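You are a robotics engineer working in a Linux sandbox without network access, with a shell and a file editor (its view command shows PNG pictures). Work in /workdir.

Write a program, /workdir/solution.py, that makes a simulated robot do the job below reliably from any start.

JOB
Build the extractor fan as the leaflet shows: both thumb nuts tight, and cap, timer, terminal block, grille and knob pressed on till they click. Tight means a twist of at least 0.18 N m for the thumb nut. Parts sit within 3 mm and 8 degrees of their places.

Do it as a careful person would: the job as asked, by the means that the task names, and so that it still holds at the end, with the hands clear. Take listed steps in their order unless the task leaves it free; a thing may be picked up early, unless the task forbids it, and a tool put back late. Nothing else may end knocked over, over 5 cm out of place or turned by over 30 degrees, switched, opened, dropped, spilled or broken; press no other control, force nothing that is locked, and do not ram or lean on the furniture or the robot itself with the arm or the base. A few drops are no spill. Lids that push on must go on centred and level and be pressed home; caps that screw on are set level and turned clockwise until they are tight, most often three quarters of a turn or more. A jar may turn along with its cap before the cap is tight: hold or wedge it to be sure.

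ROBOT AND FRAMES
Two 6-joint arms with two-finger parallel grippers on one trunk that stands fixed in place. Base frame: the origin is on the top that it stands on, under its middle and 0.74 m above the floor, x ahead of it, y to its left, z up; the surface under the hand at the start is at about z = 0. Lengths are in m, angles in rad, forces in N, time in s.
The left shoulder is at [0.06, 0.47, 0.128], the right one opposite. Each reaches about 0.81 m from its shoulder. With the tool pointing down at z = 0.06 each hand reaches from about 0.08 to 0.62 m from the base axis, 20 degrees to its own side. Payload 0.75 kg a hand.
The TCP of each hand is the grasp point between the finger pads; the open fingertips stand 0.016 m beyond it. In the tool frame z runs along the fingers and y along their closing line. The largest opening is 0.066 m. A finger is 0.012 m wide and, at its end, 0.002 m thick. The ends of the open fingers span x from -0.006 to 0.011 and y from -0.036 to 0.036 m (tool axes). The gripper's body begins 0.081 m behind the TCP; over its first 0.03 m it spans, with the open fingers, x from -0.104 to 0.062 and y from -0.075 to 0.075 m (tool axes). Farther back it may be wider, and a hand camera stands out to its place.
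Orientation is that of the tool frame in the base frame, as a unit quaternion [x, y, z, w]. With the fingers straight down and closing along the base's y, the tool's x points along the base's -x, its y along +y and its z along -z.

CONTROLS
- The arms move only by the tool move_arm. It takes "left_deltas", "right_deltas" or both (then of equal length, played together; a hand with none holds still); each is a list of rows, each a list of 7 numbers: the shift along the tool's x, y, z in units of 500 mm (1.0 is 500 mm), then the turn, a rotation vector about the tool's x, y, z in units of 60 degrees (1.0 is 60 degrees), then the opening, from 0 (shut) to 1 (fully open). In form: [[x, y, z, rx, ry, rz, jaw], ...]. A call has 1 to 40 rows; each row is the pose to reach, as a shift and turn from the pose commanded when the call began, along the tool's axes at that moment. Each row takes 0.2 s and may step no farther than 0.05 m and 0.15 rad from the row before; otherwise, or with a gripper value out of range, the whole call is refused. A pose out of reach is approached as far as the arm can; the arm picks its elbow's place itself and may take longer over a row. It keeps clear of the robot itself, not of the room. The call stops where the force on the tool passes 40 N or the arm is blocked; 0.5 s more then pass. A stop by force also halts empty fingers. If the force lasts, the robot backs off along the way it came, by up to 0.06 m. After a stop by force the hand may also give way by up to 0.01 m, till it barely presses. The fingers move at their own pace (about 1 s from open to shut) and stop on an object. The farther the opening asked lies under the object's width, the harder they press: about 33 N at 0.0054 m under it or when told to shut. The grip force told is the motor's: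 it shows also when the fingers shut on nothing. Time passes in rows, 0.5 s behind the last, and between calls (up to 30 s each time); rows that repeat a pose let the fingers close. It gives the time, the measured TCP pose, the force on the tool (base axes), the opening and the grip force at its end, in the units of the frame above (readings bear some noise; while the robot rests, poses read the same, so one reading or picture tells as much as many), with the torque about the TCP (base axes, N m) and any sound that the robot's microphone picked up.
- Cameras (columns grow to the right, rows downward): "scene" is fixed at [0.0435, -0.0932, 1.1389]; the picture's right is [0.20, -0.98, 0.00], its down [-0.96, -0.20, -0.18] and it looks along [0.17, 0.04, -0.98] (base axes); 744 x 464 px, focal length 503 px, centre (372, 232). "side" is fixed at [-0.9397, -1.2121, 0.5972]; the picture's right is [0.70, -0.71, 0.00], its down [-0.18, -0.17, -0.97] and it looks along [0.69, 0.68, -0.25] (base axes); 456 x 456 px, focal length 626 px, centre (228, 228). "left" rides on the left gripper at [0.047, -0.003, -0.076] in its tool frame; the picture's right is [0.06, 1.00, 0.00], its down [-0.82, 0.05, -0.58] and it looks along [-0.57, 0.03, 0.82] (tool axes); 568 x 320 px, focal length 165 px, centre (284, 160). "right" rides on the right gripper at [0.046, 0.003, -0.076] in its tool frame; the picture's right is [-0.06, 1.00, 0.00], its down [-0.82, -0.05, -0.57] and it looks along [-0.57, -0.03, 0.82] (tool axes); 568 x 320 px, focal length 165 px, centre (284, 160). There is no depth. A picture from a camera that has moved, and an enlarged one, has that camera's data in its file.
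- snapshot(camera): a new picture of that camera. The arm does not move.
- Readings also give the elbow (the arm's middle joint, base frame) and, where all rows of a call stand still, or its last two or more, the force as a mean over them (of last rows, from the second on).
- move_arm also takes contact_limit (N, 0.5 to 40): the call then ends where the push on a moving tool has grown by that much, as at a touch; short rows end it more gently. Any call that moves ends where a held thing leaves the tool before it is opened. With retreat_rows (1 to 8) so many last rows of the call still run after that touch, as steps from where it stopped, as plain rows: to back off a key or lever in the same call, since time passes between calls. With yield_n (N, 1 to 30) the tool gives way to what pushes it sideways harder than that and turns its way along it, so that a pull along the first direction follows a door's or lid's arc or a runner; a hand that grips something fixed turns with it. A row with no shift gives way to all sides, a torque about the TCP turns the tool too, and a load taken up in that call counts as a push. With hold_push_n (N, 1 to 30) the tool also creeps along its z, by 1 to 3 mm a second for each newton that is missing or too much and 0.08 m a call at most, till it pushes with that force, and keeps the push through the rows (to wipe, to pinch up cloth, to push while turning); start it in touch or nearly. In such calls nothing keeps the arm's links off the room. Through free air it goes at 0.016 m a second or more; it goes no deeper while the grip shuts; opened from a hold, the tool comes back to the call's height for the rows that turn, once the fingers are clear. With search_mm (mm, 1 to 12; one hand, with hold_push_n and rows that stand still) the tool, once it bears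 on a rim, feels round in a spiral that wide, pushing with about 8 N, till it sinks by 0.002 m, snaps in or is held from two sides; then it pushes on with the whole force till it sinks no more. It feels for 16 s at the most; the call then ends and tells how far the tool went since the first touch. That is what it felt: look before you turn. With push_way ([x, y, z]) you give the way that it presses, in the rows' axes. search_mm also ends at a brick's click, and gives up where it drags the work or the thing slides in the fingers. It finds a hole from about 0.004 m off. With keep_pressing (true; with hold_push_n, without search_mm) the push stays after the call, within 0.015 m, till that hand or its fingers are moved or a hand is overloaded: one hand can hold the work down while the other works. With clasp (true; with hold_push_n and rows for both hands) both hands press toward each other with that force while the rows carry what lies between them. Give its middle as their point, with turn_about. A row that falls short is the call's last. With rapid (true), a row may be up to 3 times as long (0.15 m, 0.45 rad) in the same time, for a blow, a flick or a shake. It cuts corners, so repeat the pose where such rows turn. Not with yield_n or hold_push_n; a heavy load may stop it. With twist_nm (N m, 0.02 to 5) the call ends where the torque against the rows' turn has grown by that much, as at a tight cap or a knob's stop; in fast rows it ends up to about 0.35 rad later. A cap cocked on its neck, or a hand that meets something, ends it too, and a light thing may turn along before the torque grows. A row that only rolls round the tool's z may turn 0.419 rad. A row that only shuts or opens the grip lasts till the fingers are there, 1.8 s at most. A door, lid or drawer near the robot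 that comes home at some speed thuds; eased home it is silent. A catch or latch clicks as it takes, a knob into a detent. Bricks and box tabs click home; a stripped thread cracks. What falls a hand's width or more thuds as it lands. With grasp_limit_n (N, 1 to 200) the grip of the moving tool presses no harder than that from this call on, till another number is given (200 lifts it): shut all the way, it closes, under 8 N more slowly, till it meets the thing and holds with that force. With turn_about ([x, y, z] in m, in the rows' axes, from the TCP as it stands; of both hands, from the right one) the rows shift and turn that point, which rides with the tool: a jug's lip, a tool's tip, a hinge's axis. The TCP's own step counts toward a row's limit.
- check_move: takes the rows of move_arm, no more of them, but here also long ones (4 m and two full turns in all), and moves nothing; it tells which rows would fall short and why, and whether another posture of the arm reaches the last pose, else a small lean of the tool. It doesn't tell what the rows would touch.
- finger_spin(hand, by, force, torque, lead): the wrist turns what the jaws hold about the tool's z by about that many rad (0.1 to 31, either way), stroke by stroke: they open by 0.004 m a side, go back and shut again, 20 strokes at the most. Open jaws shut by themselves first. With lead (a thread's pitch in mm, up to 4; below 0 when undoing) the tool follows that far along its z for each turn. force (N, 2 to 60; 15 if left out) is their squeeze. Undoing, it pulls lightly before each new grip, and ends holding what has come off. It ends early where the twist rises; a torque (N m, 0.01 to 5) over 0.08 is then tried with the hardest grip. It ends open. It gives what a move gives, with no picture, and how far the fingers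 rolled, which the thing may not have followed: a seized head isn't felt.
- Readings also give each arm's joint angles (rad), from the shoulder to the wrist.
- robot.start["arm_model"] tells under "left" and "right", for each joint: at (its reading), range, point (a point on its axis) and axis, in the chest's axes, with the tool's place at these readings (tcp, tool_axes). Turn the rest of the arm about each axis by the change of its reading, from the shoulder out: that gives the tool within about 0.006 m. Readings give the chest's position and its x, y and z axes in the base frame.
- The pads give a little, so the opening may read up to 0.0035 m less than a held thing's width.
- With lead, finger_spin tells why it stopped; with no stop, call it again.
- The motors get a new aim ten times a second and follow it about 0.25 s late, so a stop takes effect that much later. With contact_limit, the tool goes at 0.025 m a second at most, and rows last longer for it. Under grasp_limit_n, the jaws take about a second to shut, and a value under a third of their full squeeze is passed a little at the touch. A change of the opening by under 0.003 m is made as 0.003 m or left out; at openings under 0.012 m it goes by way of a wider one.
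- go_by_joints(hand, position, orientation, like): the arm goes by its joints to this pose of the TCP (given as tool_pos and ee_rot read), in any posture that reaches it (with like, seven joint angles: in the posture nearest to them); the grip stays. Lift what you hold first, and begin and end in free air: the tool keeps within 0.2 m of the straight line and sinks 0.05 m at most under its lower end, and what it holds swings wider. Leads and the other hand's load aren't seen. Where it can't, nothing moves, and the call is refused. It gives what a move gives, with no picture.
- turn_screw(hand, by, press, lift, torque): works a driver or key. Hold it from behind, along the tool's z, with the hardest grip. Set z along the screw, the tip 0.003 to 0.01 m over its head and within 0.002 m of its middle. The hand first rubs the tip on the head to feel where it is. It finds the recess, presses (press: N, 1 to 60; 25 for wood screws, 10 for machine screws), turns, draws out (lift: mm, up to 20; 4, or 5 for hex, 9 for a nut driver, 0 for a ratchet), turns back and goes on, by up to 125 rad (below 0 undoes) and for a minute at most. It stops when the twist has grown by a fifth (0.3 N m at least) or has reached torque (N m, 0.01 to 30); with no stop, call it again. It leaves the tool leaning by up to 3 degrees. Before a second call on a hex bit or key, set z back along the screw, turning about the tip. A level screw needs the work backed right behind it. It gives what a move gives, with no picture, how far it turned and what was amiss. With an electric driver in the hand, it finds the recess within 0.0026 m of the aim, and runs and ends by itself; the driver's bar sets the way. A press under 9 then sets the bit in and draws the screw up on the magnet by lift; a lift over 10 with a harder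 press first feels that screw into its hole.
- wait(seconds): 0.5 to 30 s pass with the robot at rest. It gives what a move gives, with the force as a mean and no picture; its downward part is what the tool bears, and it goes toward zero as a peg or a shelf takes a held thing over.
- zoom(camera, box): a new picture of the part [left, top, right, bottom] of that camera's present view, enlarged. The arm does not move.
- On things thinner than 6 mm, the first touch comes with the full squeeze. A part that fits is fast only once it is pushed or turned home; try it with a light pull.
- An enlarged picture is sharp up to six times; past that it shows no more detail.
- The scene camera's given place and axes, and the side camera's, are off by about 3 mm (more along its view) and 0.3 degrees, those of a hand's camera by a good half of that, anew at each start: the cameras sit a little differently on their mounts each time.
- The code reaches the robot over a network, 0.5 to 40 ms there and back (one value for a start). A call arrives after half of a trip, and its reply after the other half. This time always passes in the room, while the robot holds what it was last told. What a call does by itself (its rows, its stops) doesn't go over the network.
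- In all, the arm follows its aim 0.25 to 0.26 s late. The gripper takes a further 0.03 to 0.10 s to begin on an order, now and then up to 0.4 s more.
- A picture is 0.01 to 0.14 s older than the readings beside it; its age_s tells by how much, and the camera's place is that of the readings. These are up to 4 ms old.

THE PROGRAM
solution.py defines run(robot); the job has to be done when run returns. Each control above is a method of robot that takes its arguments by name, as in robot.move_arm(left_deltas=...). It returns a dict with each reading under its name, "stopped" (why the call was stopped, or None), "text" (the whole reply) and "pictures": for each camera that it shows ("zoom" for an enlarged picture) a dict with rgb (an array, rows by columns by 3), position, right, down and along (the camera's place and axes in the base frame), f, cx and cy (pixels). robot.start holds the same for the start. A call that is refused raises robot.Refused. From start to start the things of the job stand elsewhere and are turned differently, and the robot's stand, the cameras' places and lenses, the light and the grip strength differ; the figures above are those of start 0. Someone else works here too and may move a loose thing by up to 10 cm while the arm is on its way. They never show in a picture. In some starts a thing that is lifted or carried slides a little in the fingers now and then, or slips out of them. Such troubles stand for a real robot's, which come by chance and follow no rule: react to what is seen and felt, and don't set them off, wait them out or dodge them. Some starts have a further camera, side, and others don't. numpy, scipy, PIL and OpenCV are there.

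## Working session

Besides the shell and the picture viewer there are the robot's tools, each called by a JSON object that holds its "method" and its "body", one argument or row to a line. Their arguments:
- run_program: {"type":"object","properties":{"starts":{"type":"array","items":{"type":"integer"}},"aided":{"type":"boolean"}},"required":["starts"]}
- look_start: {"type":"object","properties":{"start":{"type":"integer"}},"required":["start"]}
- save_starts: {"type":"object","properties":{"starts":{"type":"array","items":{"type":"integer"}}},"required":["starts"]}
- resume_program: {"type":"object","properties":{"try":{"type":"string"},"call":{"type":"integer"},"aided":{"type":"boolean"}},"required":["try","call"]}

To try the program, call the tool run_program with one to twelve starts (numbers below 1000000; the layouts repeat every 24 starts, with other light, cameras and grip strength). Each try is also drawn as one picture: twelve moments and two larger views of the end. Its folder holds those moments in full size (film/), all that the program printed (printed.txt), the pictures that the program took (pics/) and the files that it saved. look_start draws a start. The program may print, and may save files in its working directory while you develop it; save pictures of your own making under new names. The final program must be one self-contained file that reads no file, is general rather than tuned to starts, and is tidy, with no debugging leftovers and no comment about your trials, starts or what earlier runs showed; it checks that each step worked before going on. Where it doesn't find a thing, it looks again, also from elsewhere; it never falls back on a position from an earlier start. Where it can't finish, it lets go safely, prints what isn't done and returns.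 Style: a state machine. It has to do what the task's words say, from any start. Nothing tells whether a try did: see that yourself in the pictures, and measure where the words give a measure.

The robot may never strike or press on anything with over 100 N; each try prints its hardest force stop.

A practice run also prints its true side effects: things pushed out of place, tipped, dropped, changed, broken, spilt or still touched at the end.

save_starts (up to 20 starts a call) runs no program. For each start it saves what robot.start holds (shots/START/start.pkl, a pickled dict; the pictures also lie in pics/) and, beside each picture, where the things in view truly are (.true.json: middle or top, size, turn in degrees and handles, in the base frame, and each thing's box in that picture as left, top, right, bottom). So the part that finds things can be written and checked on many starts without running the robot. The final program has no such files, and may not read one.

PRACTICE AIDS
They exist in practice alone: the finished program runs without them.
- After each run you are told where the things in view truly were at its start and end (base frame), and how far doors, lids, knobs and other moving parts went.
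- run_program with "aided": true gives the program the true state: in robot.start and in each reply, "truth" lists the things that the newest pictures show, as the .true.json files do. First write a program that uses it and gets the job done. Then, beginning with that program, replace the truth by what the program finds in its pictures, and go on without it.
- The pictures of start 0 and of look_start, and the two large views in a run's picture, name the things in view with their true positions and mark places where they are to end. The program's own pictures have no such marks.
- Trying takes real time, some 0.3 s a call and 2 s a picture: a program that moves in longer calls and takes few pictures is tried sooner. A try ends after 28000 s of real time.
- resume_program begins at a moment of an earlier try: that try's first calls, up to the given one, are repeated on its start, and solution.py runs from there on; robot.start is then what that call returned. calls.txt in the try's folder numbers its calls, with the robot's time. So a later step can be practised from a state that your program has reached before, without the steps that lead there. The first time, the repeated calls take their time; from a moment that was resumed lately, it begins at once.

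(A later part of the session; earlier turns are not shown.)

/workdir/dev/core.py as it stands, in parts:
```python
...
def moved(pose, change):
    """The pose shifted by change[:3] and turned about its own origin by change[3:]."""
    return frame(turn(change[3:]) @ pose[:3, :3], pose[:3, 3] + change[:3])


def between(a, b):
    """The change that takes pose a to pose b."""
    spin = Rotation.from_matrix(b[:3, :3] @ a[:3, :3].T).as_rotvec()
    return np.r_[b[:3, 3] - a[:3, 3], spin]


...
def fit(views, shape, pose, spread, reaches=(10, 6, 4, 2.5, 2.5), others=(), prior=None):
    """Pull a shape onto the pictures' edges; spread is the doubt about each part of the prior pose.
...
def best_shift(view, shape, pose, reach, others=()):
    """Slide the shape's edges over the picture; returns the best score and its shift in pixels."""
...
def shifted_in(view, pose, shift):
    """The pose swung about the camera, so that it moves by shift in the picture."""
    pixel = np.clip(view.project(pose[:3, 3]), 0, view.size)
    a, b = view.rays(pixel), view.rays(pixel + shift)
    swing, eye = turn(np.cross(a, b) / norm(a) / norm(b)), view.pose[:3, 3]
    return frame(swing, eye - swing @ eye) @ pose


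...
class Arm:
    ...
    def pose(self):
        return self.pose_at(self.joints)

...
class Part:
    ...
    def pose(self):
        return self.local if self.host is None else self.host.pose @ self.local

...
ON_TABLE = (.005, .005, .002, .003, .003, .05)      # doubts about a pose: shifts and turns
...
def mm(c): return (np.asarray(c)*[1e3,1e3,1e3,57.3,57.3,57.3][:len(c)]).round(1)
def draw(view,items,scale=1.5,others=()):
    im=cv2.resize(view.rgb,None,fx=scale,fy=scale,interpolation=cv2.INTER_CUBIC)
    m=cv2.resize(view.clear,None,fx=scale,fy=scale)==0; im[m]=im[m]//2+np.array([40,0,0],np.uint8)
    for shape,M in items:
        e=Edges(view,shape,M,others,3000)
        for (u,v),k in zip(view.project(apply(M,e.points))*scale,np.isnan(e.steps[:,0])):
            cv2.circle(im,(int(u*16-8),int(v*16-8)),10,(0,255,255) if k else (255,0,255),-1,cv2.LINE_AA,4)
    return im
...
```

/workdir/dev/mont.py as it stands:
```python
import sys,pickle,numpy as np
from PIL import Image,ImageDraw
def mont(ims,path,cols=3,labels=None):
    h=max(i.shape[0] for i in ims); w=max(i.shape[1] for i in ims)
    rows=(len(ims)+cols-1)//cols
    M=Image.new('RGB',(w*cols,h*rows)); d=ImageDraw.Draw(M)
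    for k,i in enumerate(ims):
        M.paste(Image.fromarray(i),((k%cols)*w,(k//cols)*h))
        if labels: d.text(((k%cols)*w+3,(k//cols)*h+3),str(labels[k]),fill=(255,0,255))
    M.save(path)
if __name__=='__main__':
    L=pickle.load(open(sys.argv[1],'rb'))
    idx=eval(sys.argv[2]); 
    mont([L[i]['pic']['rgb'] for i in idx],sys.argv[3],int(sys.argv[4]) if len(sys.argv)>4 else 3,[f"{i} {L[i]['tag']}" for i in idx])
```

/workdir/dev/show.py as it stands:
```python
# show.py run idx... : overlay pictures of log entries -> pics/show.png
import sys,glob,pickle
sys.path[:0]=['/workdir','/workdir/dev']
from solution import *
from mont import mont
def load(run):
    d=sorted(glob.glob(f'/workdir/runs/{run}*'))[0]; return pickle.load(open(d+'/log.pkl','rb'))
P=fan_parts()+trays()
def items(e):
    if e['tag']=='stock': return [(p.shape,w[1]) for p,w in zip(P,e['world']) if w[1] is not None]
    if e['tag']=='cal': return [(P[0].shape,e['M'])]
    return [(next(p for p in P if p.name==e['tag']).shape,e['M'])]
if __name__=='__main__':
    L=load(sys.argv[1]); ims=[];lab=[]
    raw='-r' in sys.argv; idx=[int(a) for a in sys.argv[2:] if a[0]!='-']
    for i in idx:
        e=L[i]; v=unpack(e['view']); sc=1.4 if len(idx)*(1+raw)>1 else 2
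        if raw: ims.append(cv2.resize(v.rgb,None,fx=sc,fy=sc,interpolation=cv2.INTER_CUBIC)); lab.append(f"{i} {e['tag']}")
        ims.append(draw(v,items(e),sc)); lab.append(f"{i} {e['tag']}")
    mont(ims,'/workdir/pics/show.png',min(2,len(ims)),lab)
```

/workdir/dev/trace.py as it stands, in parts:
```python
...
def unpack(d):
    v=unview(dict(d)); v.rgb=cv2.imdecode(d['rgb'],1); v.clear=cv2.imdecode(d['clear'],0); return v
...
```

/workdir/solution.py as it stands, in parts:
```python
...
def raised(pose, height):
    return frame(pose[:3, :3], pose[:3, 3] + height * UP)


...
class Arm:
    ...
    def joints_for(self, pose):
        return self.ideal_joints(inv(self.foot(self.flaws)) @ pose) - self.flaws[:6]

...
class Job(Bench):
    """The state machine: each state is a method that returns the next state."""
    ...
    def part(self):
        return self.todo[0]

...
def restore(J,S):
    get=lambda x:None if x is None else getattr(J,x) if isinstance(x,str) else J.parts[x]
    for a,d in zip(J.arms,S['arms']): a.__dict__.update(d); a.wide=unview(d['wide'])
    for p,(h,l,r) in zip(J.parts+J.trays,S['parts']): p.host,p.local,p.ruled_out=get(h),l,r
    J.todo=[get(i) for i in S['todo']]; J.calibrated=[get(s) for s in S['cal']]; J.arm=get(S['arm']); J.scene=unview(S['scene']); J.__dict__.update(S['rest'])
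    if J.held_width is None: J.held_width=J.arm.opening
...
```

{"method": "run_program", "body": {
  "starts": [0],
  "aided": true
}}

```text
start 0: the program ran to its end; ended at 847 s after 478 calls; force stops 4, the hardest at 42 N; side effects: kit cloth on the floor; kit cloth was pushed out of place; picture: runs/019_start0/film.png
truly, at the start (base frame, m): fan back plate middle [0.322, 0.075, 0.04], turned 5.0 degrees; fan motor middle [0.426, 0.293, 0.03], turned 31.0 degrees; impeller middle [0.403, 0.413, 0.014], turned -90.0 degrees; capacitor middle [0.168, 0.257, 0.019], turned 132.0 degrees; fan hood middle [0.396, -0.184, 0.047], turned -95.0 degrees; filter pad middle [0.249, -0.237, 0.013], turned -95.0 degrees; spinner cap middle [0.33, 0.251, 0.011], turned 60.0 degrees; timer module middle [0.315, 0.317, 0.017], turned -70.0 degrees; terminal block middle [0.258, 0.25, 0.012], turned -20.0 degrees; thumb nut middle [0.15, -0.171, 0.008], turned 99.0 degrees; thumb nut middle [0.224, -0.176, 0.012], turned -31.0 degrees; round grille middle [0.279, 0.421, 0.022], turned -90.0 degrees; timer knob middle [0.196, 0.423, 0.007], turned 125.0 degrees; purple face cloth middle [0.347, -0.433, 0.018], its own corners [[0.353, -0.424, 0.003], [0.462, -0.379, 0.003], [0.301, -0.505, 0.003], [0.203, -0.389, 0.004]], 34% lying open; bathroom cleaner spray middle [0.437, -0.722, 0.25], turned -8.0 degrees; green parts tray middle [0.345, 0.355, 0.006], turned -90.0 degrees
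truly, at the end (base frame, m): fan back plate middle [0.329, -0.162, 0.04], turned -93.0 degrees; fan motor middle [0.331, -0.138, 0.031], turned 98.0 degrees; impeller middle [0.331, -0.138, 0.039], turned -45.0 degrees; capacitor middle [0.325, -0.228, 0.024], turned -156.0 degrees; fan hood middle [0.403, -0.165, 0.069], turned -91.0 degrees; filter pad middle [0.322, -0.448, 0.013], turned -93.0 degrees; spinner cap middle [0.331, -0.138, 0.055], turned 175.0 degrees; timer module middle [0.369, -0.23, 0.021], turned -93.0 degrees; terminal block middle [0.293, -0.226, 0.019], turned 88.0 degrees; thumb nut middle [0.15, -0.171, 0.008], turned 99.0 degrees; thumb nut middle [0.296, -0.387, 0.012], turned -31.0 degrees; round grille middle [0.279, 0.421, 0.022], turned -90.0 degrees; timer knob middle [0.196, 0.423, 0.007], turned 125.0 degrees; blue parts tray middle [0.421, -0.39, 0.006], turned -89.0 degrees; green parts tray middle [0.345, 0.355, 0.006], turned -90.0 degrees; bathroom cleaner spray middle [0.437, -0.722, 0.25], turned -8.0 degrees
eadings are from after the stop); the commanded pose is now the measured one
hood: stopped in row 9 (right hand): the force on the tool passed its limit at 42 N (the readings are from after the stop); the commanded pose is now the measured one
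hood: stopped in row 6 (right hand): the force on the tool passed its limit at 40 N (the readings are from after the stop); the commanded pose is now the measured one
hood: stopped in row 8 (right hand): the held thing left the tool; the commanded pose is now the measured one
Traceback (most recent call last):
ValueError: matmul: Input operand 0 does not have enough dimensions (has 0, gufunc core with signature (n?,k),(k,m?)->(n?,m?) requires 1)
CRASH
 left: ['hood', 'thumb nut', 'thumb nut', 'filter pad', 'knob', 'grille']
```

```bash
cd /workdir && cat runs/019_start0/trace.txt | cut -c1-200 | awk '/inspect terminal/{f=1} f' | head -150
```

```text
[152] inspect terminal block t=265
    rec 48 terminal block 0.72 [-0.3  0.   9.4] tilt 89
[154] find_top terminal block t=269
    see 49 terminal block 0.48 [ 0.   0.1 -0.2 -0.1  0.  -0.1]
[157] plan terminal block t=277
[157] pick terminal block t=277
    see 50 terminal block 0.54 [ 0.1 -0.3  0.1 -0.1  0.  -0. ]
    settle 3 [-0.2  0.1 -0.4 -0.2  0.  -0.2]
    grip 0.0227 32.3
    see 51 terminal block 0.70 [ 0.4 -0.3 -1.3 -0.4  0.1 -0.2]
[165] relay terminal block t=292
    see 52 terminal block 0.60 [ 0.5 -0.4 -0.3  0.1  0.1 -0. ]
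    settle 2 [ 0.3  0.5  0.5 -0.2 -0.2 -0. ]
    push 2.4 1.5 [ 0.3 -0.5 -2.7  0.  -0.   0. ]  [0.0, 0.3, 8.7]
[174] inspect terminal block t=306
    rec 53 terminal block 0.68 [-0.2  0.1  7.7] tilt 90
[176] find_top terminal block t=309
    see 54 terminal block 0.68 [ 0.6 -0.1  0.2 -0.   0.   0.3]
[178] plan terminal block t=314
[178] pick terminal block t=314
    see 55 terminal block 0.67 [-0.6  0.5  2.1  0.   0.  -0.6]
    settle 3 [ 0.3  0.7  2.8 -0.1  0.  -0.4]
    grip 0.0227 32.7
    see 56 terminal block 0.61 [ 0.9  0.2 -0.3  0.   0.  -0.4]
[186] relay terminal block t=328
    see 57 terminal block 0.54 [-3.3 -2.1  0.5  0.   0.  -0.5]
    settle 3 [ 1.1 -0.6  1.5 -0.3 -0.2  0.1]
terminal block: a pose is out of reach
[193] recover terminal block t=341
    regain [ 0.5  4.   6.5  4.6 -2.2 -2.5]
    see 58 terminal block 0.57 [-1.8  2.2 -5.1 -0.   0.1  0.2]
    settle 2 [ 1.4 -0.1  0.4  0.3 -0.1  0.1]
    push 2.5 1.5 [-0.2 -0.3 -1.3 -0.1 -0.1  0. ]  [1.0, 0.5, 8.7]
[205] survey terminal block t=363
    stock 59 []
[207] inspect terminal block t=367
    rec 60 terminal block 0.72 [0.1 0.1 8.2] tilt 90
[209] find_top terminal block t=372
    see 61 terminal block 0.55 [ 0.3 -0.3  0.   0.  -0.   0.2]
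[211] plan terminal block t=376
[211] pick terminal block t=376
    see 62 terminal block 0.45 [-0.4  0.5  0.9 -0.  -0.  -0.2]
    settle 3 [-0.3  0.2  1.2 -0.2 -0.  -0.1]
    grip 0.0227 33.3
    see 63 terminal block 0.65 [ 0.  -1.1  0.7 -0.   0.  -0.2]
[219] relay terminal block t=390
terminal block: a pose is out of reach
[221] recover terminal block t=399
    regain [ 5.   4.8  9.2  2.5 -5.   5.4]
    see 64 terminal block 0.66 [-0.4  0.4  0.  -0.   0.   0.1]
    settle 2 [-0.5  0.6  0.   0.6  0.2 -0.2]
    push 2.3 1.5 [ 0.5 -0.2 -1.8 -0.2 -0.1  0.1]  [2.0, -3.5, 10.6]
[233] survey terminal block t=420
    stock 65 []
[235] inspect terminal block t=424
    rec 66 terminal block 0.69 [0.1 0.4 7.4] tilt 90
[237] find_top terminal block t=429
    see 67 terminal block 0.68 [ 0.9 -0.7  0.5  0.  -0.   0.5]
[239] plan terminal block t=433
[239] pick terminal block t=433
    see 68 terminal block 0.68 [-0.5  0.5  2.2  0.   0.  -0.6]
    settle 3 [ 0.2 -0.7  1.  -0.4 -0.3  0. ]
    grip 0.0227 33.6
    see 69 terminal block 0.70 [-0.4  0.  -0.6  0.   0.   0.1]
[247] relay terminal block t=448
terminal block: a pose is out of reach
[249] recover terminal block t=457
    regain [-1.5  0.6  9.5  1.4 -6.  -2.5]
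    see 70 terminal block 0.67 [-0.1 -0.   0.1  0.   0.1  0.1]
    settle 2 [ 0.3  1.1  1.   0.3 -0.  -0.1]
    push 3.1 1.5 [ 0.5 -0.7 -3.6 -0.  -0.1 -0. ]  [-2.1, 3.1, 6.4]
[261] survey terminal block t=478
    stock 71 []
[263] inspect terminal block t=482
    rec 72 terminal block 0.67 [ 0.5 -0.2  8.1] tilt 90
[265] find_top terminal block t=487
    see 73 terminal block 0.62 [ 0.5  0.1 -0.3 -0.  -0.   0.5]
[267] plan terminal block t=491
[267] pick terminal block t=491
    see 74 terminal block 0.45 [-0.8  0.5  1.  -0.1 -0.1 -0.5]
    settle 4 [ 0.1 -0.  -0.  -0.1 -0.3  0. ]
    grip 0.0227 33.0
    see 75 terminal block 0.58 [ 0.8 -0.2  0.5 -0.   0.  -0. ]
[276] relay terminal block t=507
terminal block: a pose is out of reach
[278] recover terminal block t=516
    regain [ 1.   1.7  8.7 -0.3 -4.4  0.6]
    see 76 terminal block 0.83 [-0.6  0.2 -0.7  0.  -0.  -0.1]
    settle 2 [ 0.8  0.6  0.2 -0.3 -0.3 -0.1]
    push 2.0 1.5 [-0.2 -0.3 -2.3  0.1  0.1 -0.2]  [1.1, -1.7, 10.6]
[290] survey terminal block t=537
    stock 77 []
[292] inspect terminal block t=542
    rec 78 terminal block 0.68 [0.3 0.2 8. ] tilt 90
[294] find_top terminal block t=546
    see 79 terminal block 0.65 [ 0.7 -0.4 -0.2 -0.  -0.   0.3]
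[296] plan terminal block t=550
[296] pick terminal block t=550
    see 80 terminal block 0.70 [-0.2  0.3  1.9  0.   0.  -0.6]
    settle 3 [-0.2  0.2  1.2 -0.   0.1 -0.1]
    grip 0.0227 33.4
    see 81 terminal block 0.66 [ 0.   0.2 -0.1  0.   0.  -0.3]
[304] relay terminal block t=565
    see 82 terminal block 0.79 [ 2.4  1.3  0.4 -0.1 -0.1 -0.5]
    settle 2 [ 0.6 -0.6  0.8 -0.  -0.1  0. ]
    push 2.9 1.5 [-0.5  0.4 -2.4  0.1 -0.1 -0.1]  [-1.6, -1.5, 8.4]
[313] inspect terminal block t=583
    rec 83 terminal block 0.80 [-0.  -0.7 13.2] tilt 0
[316] find_top terminal block t=589
    see 84 terminal block 0.83 [-0.1  0.1  0.3  0.  -0.   0.2]
[317] plan terminal block t=589
[317] pick terminal block t=589
    see 85 terminal block 0.50 [-0.   0.3  0.3 -0.1  0.1 -0.2]
    settle 3 [ 0.4 -0.7  1.4 -0.1 -0.1  0.1]
    grip 0.0227 32.9
    see 86 terminal block 0.70 [-0.2 -0.6  0.1  0.1 -0.1 -0.2]
[325] mount terminal block t=603
    see 87 back plate 0.62 [ 0.1  0.1  0.1 -0.   0.   0. ]
    see 88 terminal block 0.69 [-0.1  0.4  0.   0.4 -0.1  0.2]
    settle 5 [ 0.3 -0.3  0.5  0.  -0.1  0. ]
    push 5.0 2 [-0.2 -0.9 -4.2 -0.2 -0.2  0.1] [ 0.2 -1.3  6.9] [-0.3, 1.3, 4.3]
    push 6.9 2 [-0.4  1.2 -6.9  0.2 -0.   0. ] [-0.2  0.  -0. ] [0.5, -1.1, 12.0]
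    push 0.0 4 [ 0.1 -0.3  0.  -0.1 -0.1 -0. ] [-0.  -0.3 -0. ] [0.1, 0.3, 15.6]
    ! 338 ['heard: snap']
    push 0.0 4 [ 0.   0.2 -0.9 -0.1 -0.1  0. ] [ 0.  -0.2 -0.9] [0.6, 0.3, 18.5]
[341] check terminal block t=626
    see 89 back plate 0.62 [-0.1  0.2  0.1 -0.   0.   0. ]
    see 90 terminal block 0.67 [ 0.   0.1  1.3 -0.7  0.3  0.2]
terminal block: in place
[343] survey capacitor t=626
    stock 91 []
[346] inspect capacitor t=633
    rec 92 capacitor 0.52 [-3.1 -1.9 19.7] tilt 0
[348] plan capacitor t=637
[348] pick capacitor t=637
    see 93 capacitor 0.60 [ 0.   0.1  0.3 -0.  -0.1  0. ]
    settle 3 [ 0.8 -0.6  0.5 -0.1 -0.1 -0. ]
    grip 0.0205 33.5
    see 94 capacitor 0.48 [ 0.5 -0.  -0.8  0.3 -0.2  0. ]
[356] mount capacitor t=648
    see 95 back plate 0.54 [-0.4 -0.1  0.5  0.   0.  -0.1]
    see 96 capacitor 0.55 [-0.3  0.2  1.1 -0.2 -0.   0. ]
    settle 2 [ 0.3 -0.3  0.1  0.3  0.4 -0.2]
    push 4.6 2 [-0.4  0.8 -5.6 -0.4 -0.3  0. ] [-0.2  0.5  7.2] [0.2, -2.6, 3.6]
    push 7.2 2 [ 0.   0.  -7.2  0.1  0.2  0. ] [-0.2  0.6 -0. ] [2.1, -1.3, 6.1]
[366] check capacitor t=663
    see 97 back plate 0.58 [ 0.3 -0.1 -0.2 -0.   0.  -0.1]
    see 98 capacitor 0.69 [-0.1 -0.2  0.2 -0.1 -0.4 -0. ]
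capacitor: in place
[368] survey timer t=663
```

View /workdir/runs/019_start0/film.png

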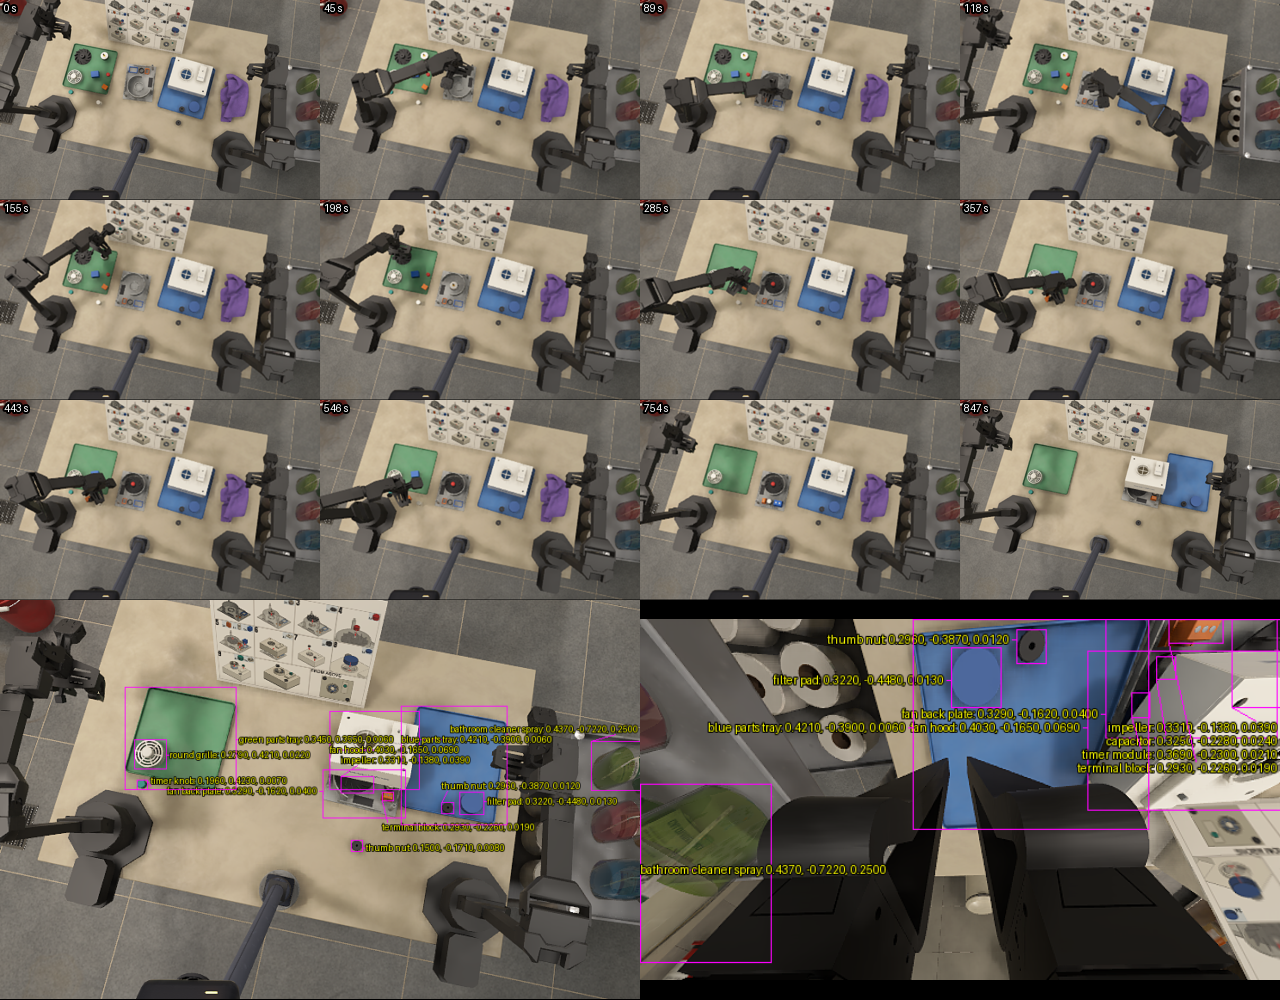

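```bash
cd /workdir && cat runs/019_start0/trace.txt | cut -c1-200 | awk '/survey timer/{f=1} f' | head -150
```

```text
[368] survey timer t=663
    stock 99 []
[370] inspect timer t=668
    rec 100 timer 0.79 [ 0.2 -0.8 12.9] tilt 90
[372] find_top timer t=671
    see 101 timer 0.61 [ 0.4  0.1  0.3 -0.  -0.   0. ]
[374] plan timer t=677
[374] pick timer t=677
    see 102 timer 0.82 [-0.6 -0.   0.7  0.  -0.   0. ]
    settle 3 [-0.6 -0.2 -0.1 -0.   0.2 -0. ]
    grip 0.0387 32.9
    see 103 timer 0.86 [-0.4  0.7 -0.2  0.   0.  -0.1]
[382] relay timer t=691
    see 104 timer 0.66 [ 0.1  1.7  0.3  0.1 -0.2 -0.3]
    settle 3 [-0.8  1.2 -0.4  0.1 -0.  -0.1]
    push 1.6 1.5 [ 0.2  0.2 -1.1 -0.1 -0.1 -0.1]  [-2.0, 2.5, 8.9]
[392] inspect timer t=708
    rec 105 timer 0.81 [ 0.4 -0.9 16.4] tilt 0
[395] find_top timer t=717
    see 106 timer 0.69 [-0.1 -0.   0.2 -0.1  0.   0. ]
[396] plan timer t=717
[396] pick timer t=717
    see 107 timer 0.60 [-0.1  0.1 -0.2 -0.  -0.   0.2]
    settle 3 [ 0.4 -0.4 -0.6  0.2 -0.  -0. ]
    grip 0.0248 32.7
    see 108 timer 0.72 [ 0.2 -0.4 -0.4  0.1  0.  -0.5]
[404] mount timer t=728
    see 109 back plate 0.53 [-0.5  0.3 -0.  -0.   0.   0. ]
    see 110 timer 0.62 [-0.2  0.1 -3.8 -0.3 -0.2  0.3]
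    settle 4 [-0.1 -0.3  0.5 -0.1  0.  -0.1]
    push 5.0 2 [ 0.2  0.3 -4.3 -0.3 -0.2 -0.1] [ 0.2 -0.2  6.8] [0.9, -4.0, 4.7]
    push 6.8 2 [ 0.  -0.1 -3.3 -0.1 -0.1  0. ] [ 0.3 -0.3  3.5] [-1.3, 1.2, 14.5]
    ! 415 ['heard: snap']
    push 0.0 4 [ 0.  -0.2 -4.1  0.2  0.3 -0.1] [ 0.1 -0.4 -0.6] [-0.6, 1.4, 10.1]
[418] check timer t=748
    see 111 back plate 0.53 [ 0.2  0.1 -0.1 -0.   0.  -0.1]
    see 112 timer 0.57 [-0.  -0.1 -0.1 -0.4  0.7  0.5]
timer: in place
[420] survey hood t=748
    stock 113 []
[423] inspect hood t=754
    rec 114 hood 0.36 [-0.9 -0.4 45.1] tilt 0
[425] plan hood t=758
[425] pick hood t=758
    see 115 hood 0.42 0.42 [-0.1 -0.5 -1.2  0.1  0.  -0.1]
    settle 3 [-0.3 -0.4 -1.2 -0.2 -0.  -0.2]
    grip 0.0355 32.6
    see 116 hood 0.37 0.37 [ 0.4 -0.5 -0.4 -0.1 -0.1 -0. ]
[433] mount hood t=768
    see 117 back plate 0.10 0.18 [0. 0. 0. 0. 0. 0.]
hood: the back plate is not where it was
[437] recover hood t=780
    see 118 hood 0.19 0.39 [-11.8   2.2   3.    2.    8.5   1. ]
    ! 445 ['stops so far: 1, the hardest at 40 N', 'stopped in row 5 (right hand): the force on the tool passed its limit at 40 N (the readings are from after the stop); the commanded pose is now the 
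hood: stopped in row 5 (right hand): the force on the tool passed its limit at 40 N (the readings are from after the stop); the commanded pose is now the measured one
[445] recover hood t=799
    ! 446 ['stops so far: 1, the hardest at 40 N']
    ! 447 ['stops so far: 1, the hardest at 40 N']
    ! 448 ['stops so far: 1, the hardest at 40 N']
    regain [ 1.3 19.8 10.3 -1.5 -3.4  3.6]
    ! 449 ['stops so far: 1, the hardest at 40 N']
    see 119 hood 0.20 0.40 [-7.2  4.   3.5  3.6  6.6 -0.2]
    ! 451 ['stops so far: 1, the hardest at 40 N']
    ! 452 ['stops so far: 1, the hardest at 40 N']
    ! 453 ['stops so far: 2, the hardest at 41 N', 'stopped in row 5 (right hand): the force on the tool passed its limit at 41 N (the readings are from after the stop); the commanded pose is now the 
hood: stopped in row 5 (right hand): the force on the tool passed its limit at 41 N (the readings are from after the stop); the commanded pose is now the measured one
[453] recover hood t=811
    ! 454 ['stops so far: 2, the hardest at 41 N']
    ! 455 ['stops so far: 2, the hardest at 41 N']
    ! 456 ['stops so far: 2, the hardest at 41 N']
    regain [-0.4 20.6  3.5  4.1  2.1 -4.4]
    ! 457 ['stops so far: 2, the hardest at 41 N']
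    see 120 hood 0.22 0.22 [ 0.9  1.6  2.2 -0.  -0.1 -2.8]
    ! 459 ['stops so far: 2, the hardest at 41 N']
    ! 460 ['stops so far: 3, the hardest at 42 N', 'stopped in row 9 (right hand): the force on the tool passed its limit at 42 N (the readings are from after the stop); the commanded pose is now the 
hood: stopped in row 9 (right hand): the force on the tool passed its limit at 42 N (the readings are from after the stop); the commanded pose is now the measured one
[460] recover hood t=821
    ! 461 ['stops so far: 3, the hardest at 42 N']
    ! 462 ['stops so far: 3, the hardest at 42 N']
    ! 463 ['stops so far: 3, the hardest at 42 N']
    regain [ 0.7 17.9 13.  -0.9 -4.4  4.7]
    ! 464 ['stops so far: 3, the hardest at 42 N']
    see 121 hood 0.17 0.35 [-2.7  6.9  2.5  7.5  1.7  1. ]
    ! 466 ['stops so far: 3, the hardest at 42 N']
    ! 467 ['stops so far: 3, the hardest at 42 N']
    ! 468 ['stops so far: 4, the hardest at 42 N', 'stopped in row 6 (right hand): the force on the tool passed its limit at 40 N (the readings are from after the stop); the commanded pose is now the 
hood: stopped in row 6 (right hand): the force on the tool passed its limit at 40 N (the readings are from after the stop); the commanded pose is now the measured one
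[468] recover hood t=833
    ! 469 ['stops so far: 4, the hardest at 42 N']
    ! 470 ['stops so far: 4, the hardest at 42 N']
    ! 471 ['stops so far: 4, the hardest at 42 N']
    regain [ 4.7 19.4 12.7 -0.5 -5.6  7.4]
    ! 472 ['stops so far: 4, the hardest at 42 N', 'stopped in row 8 (right hand): the held thing left the tool; the commanded pose is now the measured one']
hood: stopped in row 8 (right hand): the held thing left the tool; the commanded pose is now the measured one
[472] recover hood t=839
    ! 473 ['stops so far: 4, the hardest at 42 N']
    ! 474 ['stops so far: 4, the hardest at 42 N']
[474] survey hood t=841
    ! 475 ['stops so far: 4, the hardest at 42 N']
    ! 476 ['stops so far: 4, the hardest at 42 N']
    regain [-0.3 16.3  6.2 -3.3  3.5  2. ]
    ! 477 ['stops so far: 4, the hardest at 42 N']
Traceback (most recent call last):
  File "solution.py", line 1597, in run
    JOB=Job(Proxy(robot)); JOB.run(JOB.survey)
                           ~~~~~~~^^^^^^^^^^^^
  File "solution.py", line 1219, in run
    state = state()
  File "solution.py", line 1523, in <lambda>
    f=getattr(cls,name); setattr(cls,name,lambda *a,**k:h(f,*a,**k))
                                                        ~^^^^^^^^^^
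  File "solution.py", line 1588, in _
    return f(J)
  File "solution.py", line 1274, in survey
    self.take_stock(self.scene_view())
    ~~~~~~~~~~~~~~~^^^^^^^^^^^^^^^^^^^
  File "solution.py", line 1523, in <lambda>
    f=getattr(cls,name); setattr(cls,name,lambda *a,**k:h(f,*a,**k))
                                                        ~^^^^^^^^^^
  File "solution.py", line 1548, in _
    w=world(J); d=pack(view); f(J,view); w2=world(J)
                              ~^^^^^^^^
  File "solution.py", line 1012, in take_stock
    if part.local is None or not self.still_there(view, part):
                                 ~~~~~~~~~~~~~~~~^^^^^^^^^^^^
  File "solution.py", line 1026, in still_there
    pose, score, _ = fit([view], shown.shape, shown.pose, ON_TABLE, (4, 3, 2.5), self.neighbours(shown))
                                                                                 ~~~~~~~~~~~~~~~^^^^^^^
  File "solution.py", line 992, in neighbours
    if norm(p.middle - part.middle) < (norm(p.size) + norm(part.size)) / 2 + .03]
            ^^^^^^^^
  File "solution.py", line 803, in middle
    return apply(self.pose, self.size * UP / 2)
                 ^^^^^^^^^
  File "solution.py", line 796, in pose
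    return self.local if self.host is None else self.host.pose @ self.local
                                                ~~~~~~~~~~~~~~~^~~~~~~~~~~~
ValueError: matmul: Input operand 0 does not have enough dimensions (has 0, gufunc core with signature (n?,k),(k,m?)->(n?,m?) requires 1)
CRASH
```

```bash
cd /workdir && python dev/show.py 019 114 115 116 117
```

```text
(no output)
```

View /workdir/pics/show.png

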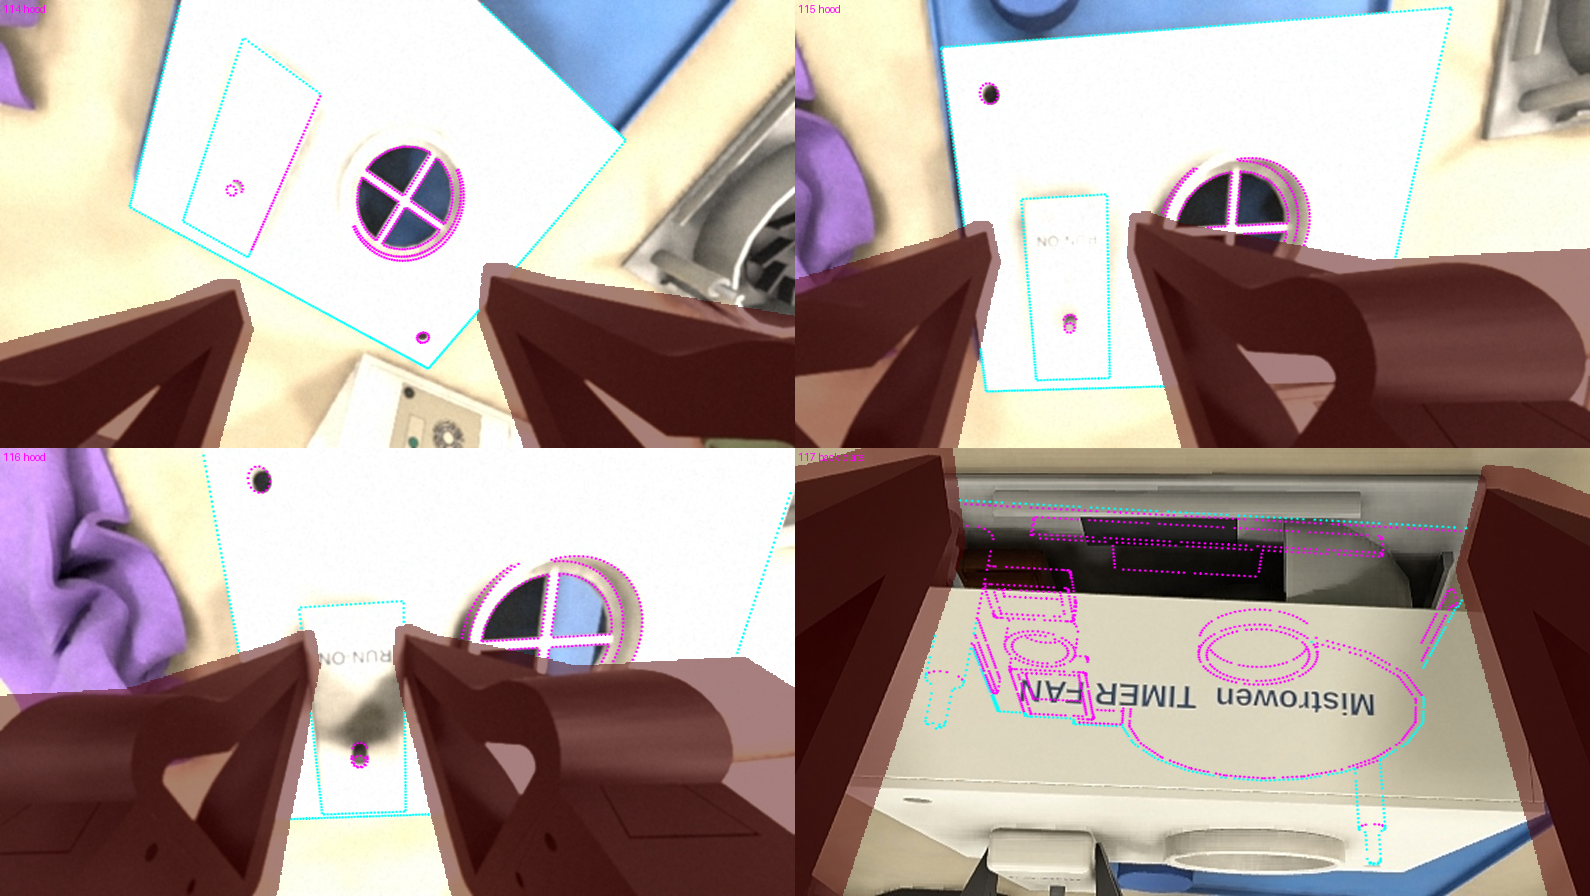

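```bash
cd /workdir && cat > dev/t19.py <<'E'
import sys; sys.path[:0]=['/workdir/dev']
from show import *
print=_print if '_print' in dir() else print
import builtins; print=builtins.print
L=load('019'); e=L[117]; v=unpack(e['view']); w=e['world']
plate,hood=w[0][1],w[7][1]
print(v.pose.round(3)); print(mm(between(plate,hood)))
h=shifted_in(v,hood,best_shift(v,P[7].shape,hood,30)[1]); h,s,c=fit([v],P[7].shape,h,[.01]*3+[.1]*3); print(s,mm(between(hood,h)),mm(np.sqrt(np.diag(c))))
O=[(P[7].shape,h)]
p=shifted_in(v,plate,best_shift(v,P[0].shape,plate,30,O)[1]); p,s,c=fit([v],P[0].shape,p,[.01]*3+[.1]*3,others=O); print(s,mm(between(plate,p)),mm(np.sqrt(np.diag(c))))
mont([draw(v,[(P[7].shape,hood)],1.4),draw(v,[(P[7].shape,h)],1.4),draw(v,[(P[0].shape,p)],1.4,O),draw(unpack(L[118]['view']),items(L[118]),1.4)],'/workdir/pics/show.png',2)
E
python dev/t19.py
```

```text
[[ 0.998  0.053  0.027  0.272]
 [ 0.05  -0.499 -0.865  0.397]
 [-0.032  0.865 -0.501  0.188]
 [ 0.     0.     0.     1.   ]]
[-1.7 -3.5 32.4 -0.5  0.3  0.2]
0.2527719380279185 [ 2.6 -4.8 -0.1  1.9 -1.5  2. ] [0.2 0.7 0.2 0.2 0.2 0.3]
0.18463483522891608 [-11.5  20.1  -5.    5.3   4.2  -1.3] [0.3 0.9 0.5 0.4 0.3 0.4]
```

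View /workdir/pics/show.png

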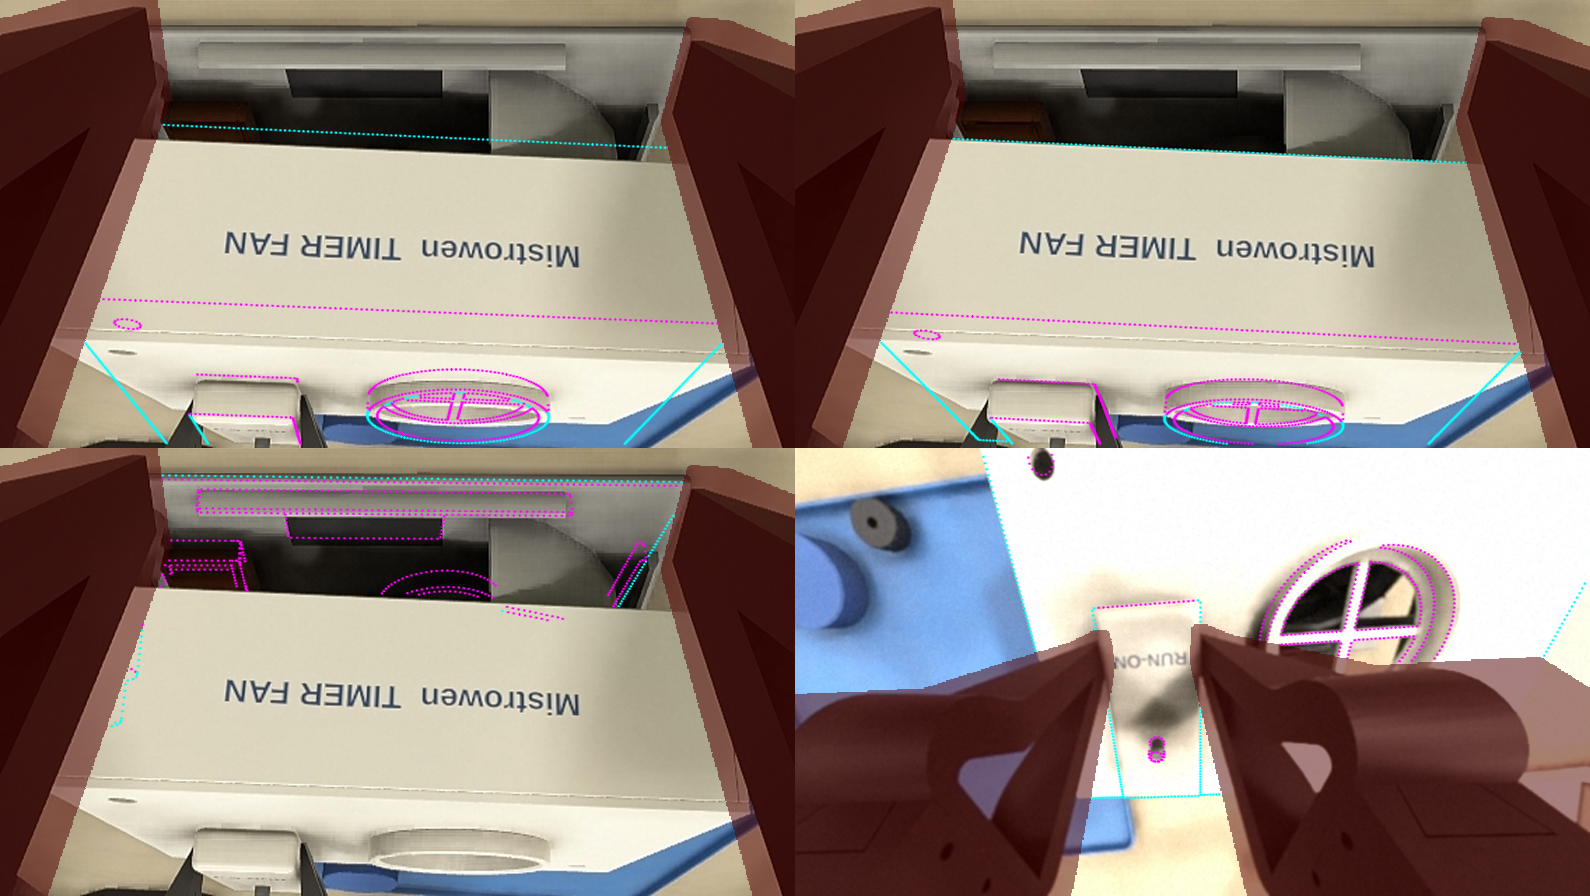

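```bash
cd /workdir && cat > dev/t19.py <<'E'
import sys; sys.path[:0]=['/workdir/dev']
from show import *
import builtins; print=builtins.print
L=load('019'); e=L[117]; v=unpack(e['view']); w=e['world']
plate,hood=w[0][1],w[7][1]
R=[]
for dy in (-.01,0,.01,.02):
  for dz in (0,.008,.016):
    for rx in (-.08,0,.08):
        h=moved(hood,np.array([0,dy,dz,rx,0,0]))
        h=shifted_in(v,h,best_shift(v,P[7].shape,h,20)[1]); h,s,c=fit([v],P[7].shape,h,[.01]*3+[.1]*3); R.append((s,h))
R.sort(key=lambda r:-r[0])
for s,h in R[:4]: print(round(s,2),mm(between(hood,h)))
h=R[0][1];O=[(P[7].shape,h)]
R=[]
for dy in (0,.01,.02,.03):
  for dx in (-.01,0,.01):
    for rz in (-.06,0,.06):
        p=moved(plate,np.array([dx,dy,0,0,0,rz])); p,s,c=fit([v],P[0].shape,p,ON_TABLE,others=O); R.append((s,p))
R.sort(key=lambda r:-r[0])
for s,p in R[:4]: print(round(s,2),mm(between(plate,p)))
mont([draw(v,[(P[7].shape,h)],1.4),draw(v,[(P[0].shape,R[0][1])],1.4,O)],'/workdir/pics/show.png',2)
E
python dev/t19.py; ls runs/019_start0/film runs/019_start0/pics | head -40; sed -n '430,440p' runs/019_start0/calls.txt
```

```text
0.59 [ 0.4 12.3 -0.8 10.1  0.2 -0.4]
0.44 [-10.4  21.6  20.8  -0.2   0.2  -0.4]
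0.44 [-9.6 18.4 25.4 -5.3  0.3 -0.5]
0.4 [-0.3 17.4 13.1  3.2  0.4 -1. ]
0.3 [-1.  22.7  4.2 -0.  -0.   4.3]
0.25 [10.7 21.7  2.5 -0.   0.   4.2]
0.25 [10.8 21.2  2.  -0.   0.   4.2]
0.21 [-8.   4.   0.2 -0.   0.   4.6]
runs/019_start0/film:
00_0s.png
01_45s.png
02_89s.png
03_118s.png
04_155s.png
05_198s.png
06_285s.png
07_357s.png
08_443s.png
09_546s.png
10_754s.png
11_847s.png

runs/019_start0/pics:
000_left.json
000_left.png
000_right.json
000_right.png
000_scene.json
000_scene.png
000_side.json
000_side.png
002_zoom.json
002_zoom.png
005_zoom.json
005_zoom.png
007_zoom.json
007_zoom.png
010_zoom.json
010_zoom.png
012_zoom.json
012_zoom.png
015_zoom.json
015_zoom.png
017_zoom.json
017_zoom.png
020_zoom.json
020_zoom.png
024_zoom.json
430 765.9 s move_arm
431 767.0 s move_arm
432 768.5 s move_arm
433 768.6 s zoom
434 773.6 s move_arm
435 775.6 s move_arm
436 780.3 s move_arm
437 780.4 s zoom
438 782.1 s wait
439 786.8 s move_arm
440 791.8 s move_arm
```

View /workdir/pics/show.png

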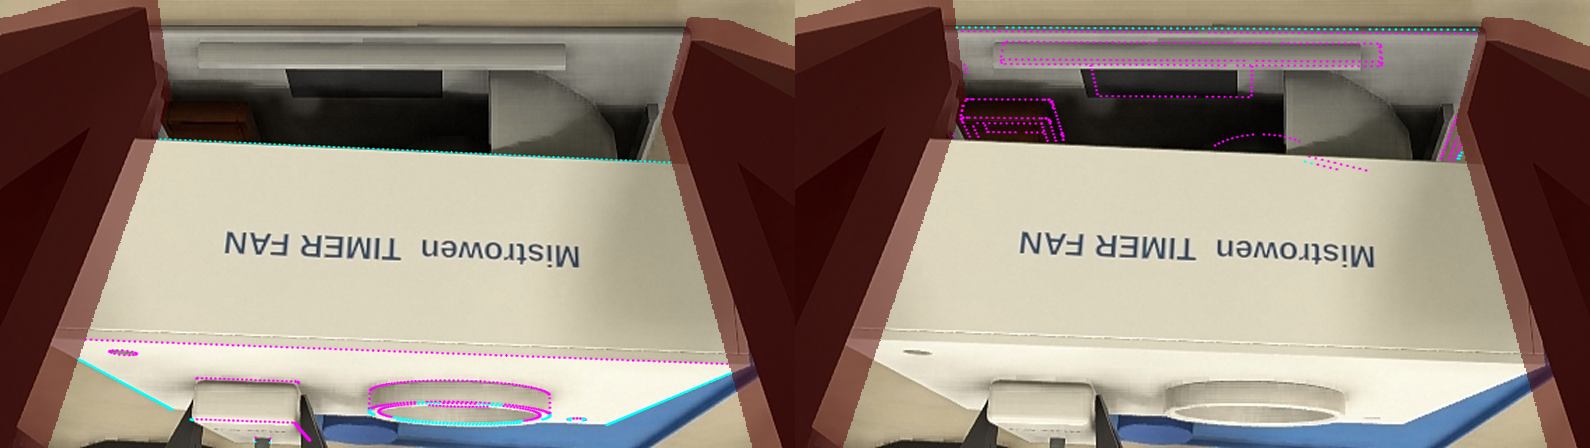

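```bash
cd /workdir && cat > dev/st.py <<'E'
import sys; sys.path[:0]=['/workdir/dev']
from show import *
import solution, builtins; print=builtins.print
class R0:
    class Refused(Exception): pass
def job(run,call,state=None):
    d=sorted(glob.glob(f'/workdir/runs/{run}*'))[0]; S,st=pickle.load(open(d+'/states.pkl','rb'))
    c=[s for s in S if s[0]==call and state in(None,s[1])][0]
    r=R0(); r.start=st; r.n=0; r.last={}; J=Job(r); restore(J,pickle.loads(c[2])); solution.JOB=J; return J
E
cat > dev/t20.py <<'E'
from st import *
for c in (165,186,219,247,276,304,382):
    J=job('019',c,'relay'); a=J.arm; t=J.spot@inv(J.part.local)
    print(c,a.joints.round(2),a.joints_for(t).round(2),a.joints_for(raised(t,.13)).round(2),mm(t[:3,3]),t[:3,2].round(2),a.flaws[:6].round(2))
print(J.robot.start['arm_model']['left'])
E
python dev/t20.py; grep -h "out of reach" -r runs/019_start0/*.txt | head -3
```

```text
165 [ 0.84 -0.    2.19 -0.01  0.98 -1.15] [ 0.89 -0.23  2.59 -0.01  0.82 -0.04] [ 0.89 -0.5   2.3  -0.01  1.38 -0.04] [183.6 315.5  21.2] [-0.  0. -1.] [ 0.    0.    0.    0.01 -0.04  0.05]
186 [ 0.88  0.13  2.18 -0.01  1.47 -0.05] [ 1.71  0.16  2.59 -0.77  1.27  2.76] [ 1.71 -0.3   2.44 -0.72  1.72  2.37] [169.3 333.7  24.2] [ 0.71  0.41 -0.57] [ 0.    0.    0.    0.01 -0.04  0.05]
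219 [ 0.88  0.13  2.18 -0.    1.46 -0.05] [ 1.71  0.15  2.59 -0.77  1.26  2.77] [ 1.71 -0.3   2.45 -0.73  1.71  2.36] [171.3 335.1  24. ] [ 0.71  0.41 -0.57] [ 0.    0.    0.    0.01 -0.04  0.05]
247 [ 0.88  0.13  2.18 -0.01  1.46 -0.05] [ 1.71  0.16  2.59 -0.77  1.27  2.77] [ 1.71 -0.3   2.44 -0.72  1.72  2.37] [170.2 334.3  25.5] [ 0.71  0.41 -0.57] [ 0.    0.    0.    0.01 -0.04  0.05]
276 [ 0.88  0.13  2.18 -0.01  1.45 -0.05] [ 1.7   0.16  2.59 -0.77  1.26  2.77] [ 1.7  -0.3   2.45 -0.72  1.71  2.36] [171.9 334.9  23.5] [ 0.71  0.41 -0.57] [ 0.    0.    0.    0.01 -0.04  0.05]
304 [ 0.87  0.13  2.18 -0.01  1.46 -0.06] [ 1.71  0.15  2.59 -0.77  1.26  2.76] [ 1.71 -0.3   2.45 -0.72  1.71  2.36] [170.7 334.6  24.6] [ 0.71  0.41 -0.57] [ 0.    0.    0.    0.01 -0.04  0.05]
382 [0.29 0.33 1.87 0.33 1.49 0.44] [ 0.88  0.52  1.83 -0.56  1.64  2.63] [ 0.88  0.28  1.72 -0.59  1.95  2.43] [320.2 314.5  29.8] [-0.    0.82 -0.58] [ 0.    0.    0.    0.01 -0.04  0.05]
{'at': [0.13928, -0.05219, 0.0, 1.53484, -0.0007, 1.67203, 0.13788], 'range': [[-3.05433, 3.05433], [-1.81514, 1.22173], [0.0, 0.0], [0.03491, 3.10669], [-3.05433, 3.05433], [-1.8326, 2.19911], [-3.05433, 3.05433]], 'point': [[0.06, 0.47, -0.048], [0.06, 0.47, 0.0], [0.06, 0.47, 0.0], [0.1034, 0.4639, 0.3027], [0.3007, 0.4362, 0.3203], [0.3993, 0.4224, 0.3292], [0.398, 0.4227, 0.2244]], 'axis': [[0.0, 0.0, -1.0], [0.1389, 0.9903, 0.0], [0.0, 0.0, 0.0], [0.1389, 0.9903, 0.0], [-0.9865, 0.1383, -0.0881], [0.1388, 0.9903, 0.0007], [0.0128, -0.0025, 0.9999]], 'slides': [False, False, False, False, False, False, False], 'tcp': [0.3969, 0.4229, 0.1294], 'tool_axes': [[-0.9999, 0.0005, 0.012], [0.0005, 1.0, 0.0025], [-0.012, 0.0025, -0.9999]]}
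terminal block: a pose is out of reach
terminal block: a pose is out of reach
terminal block: a pose is out of reach
```

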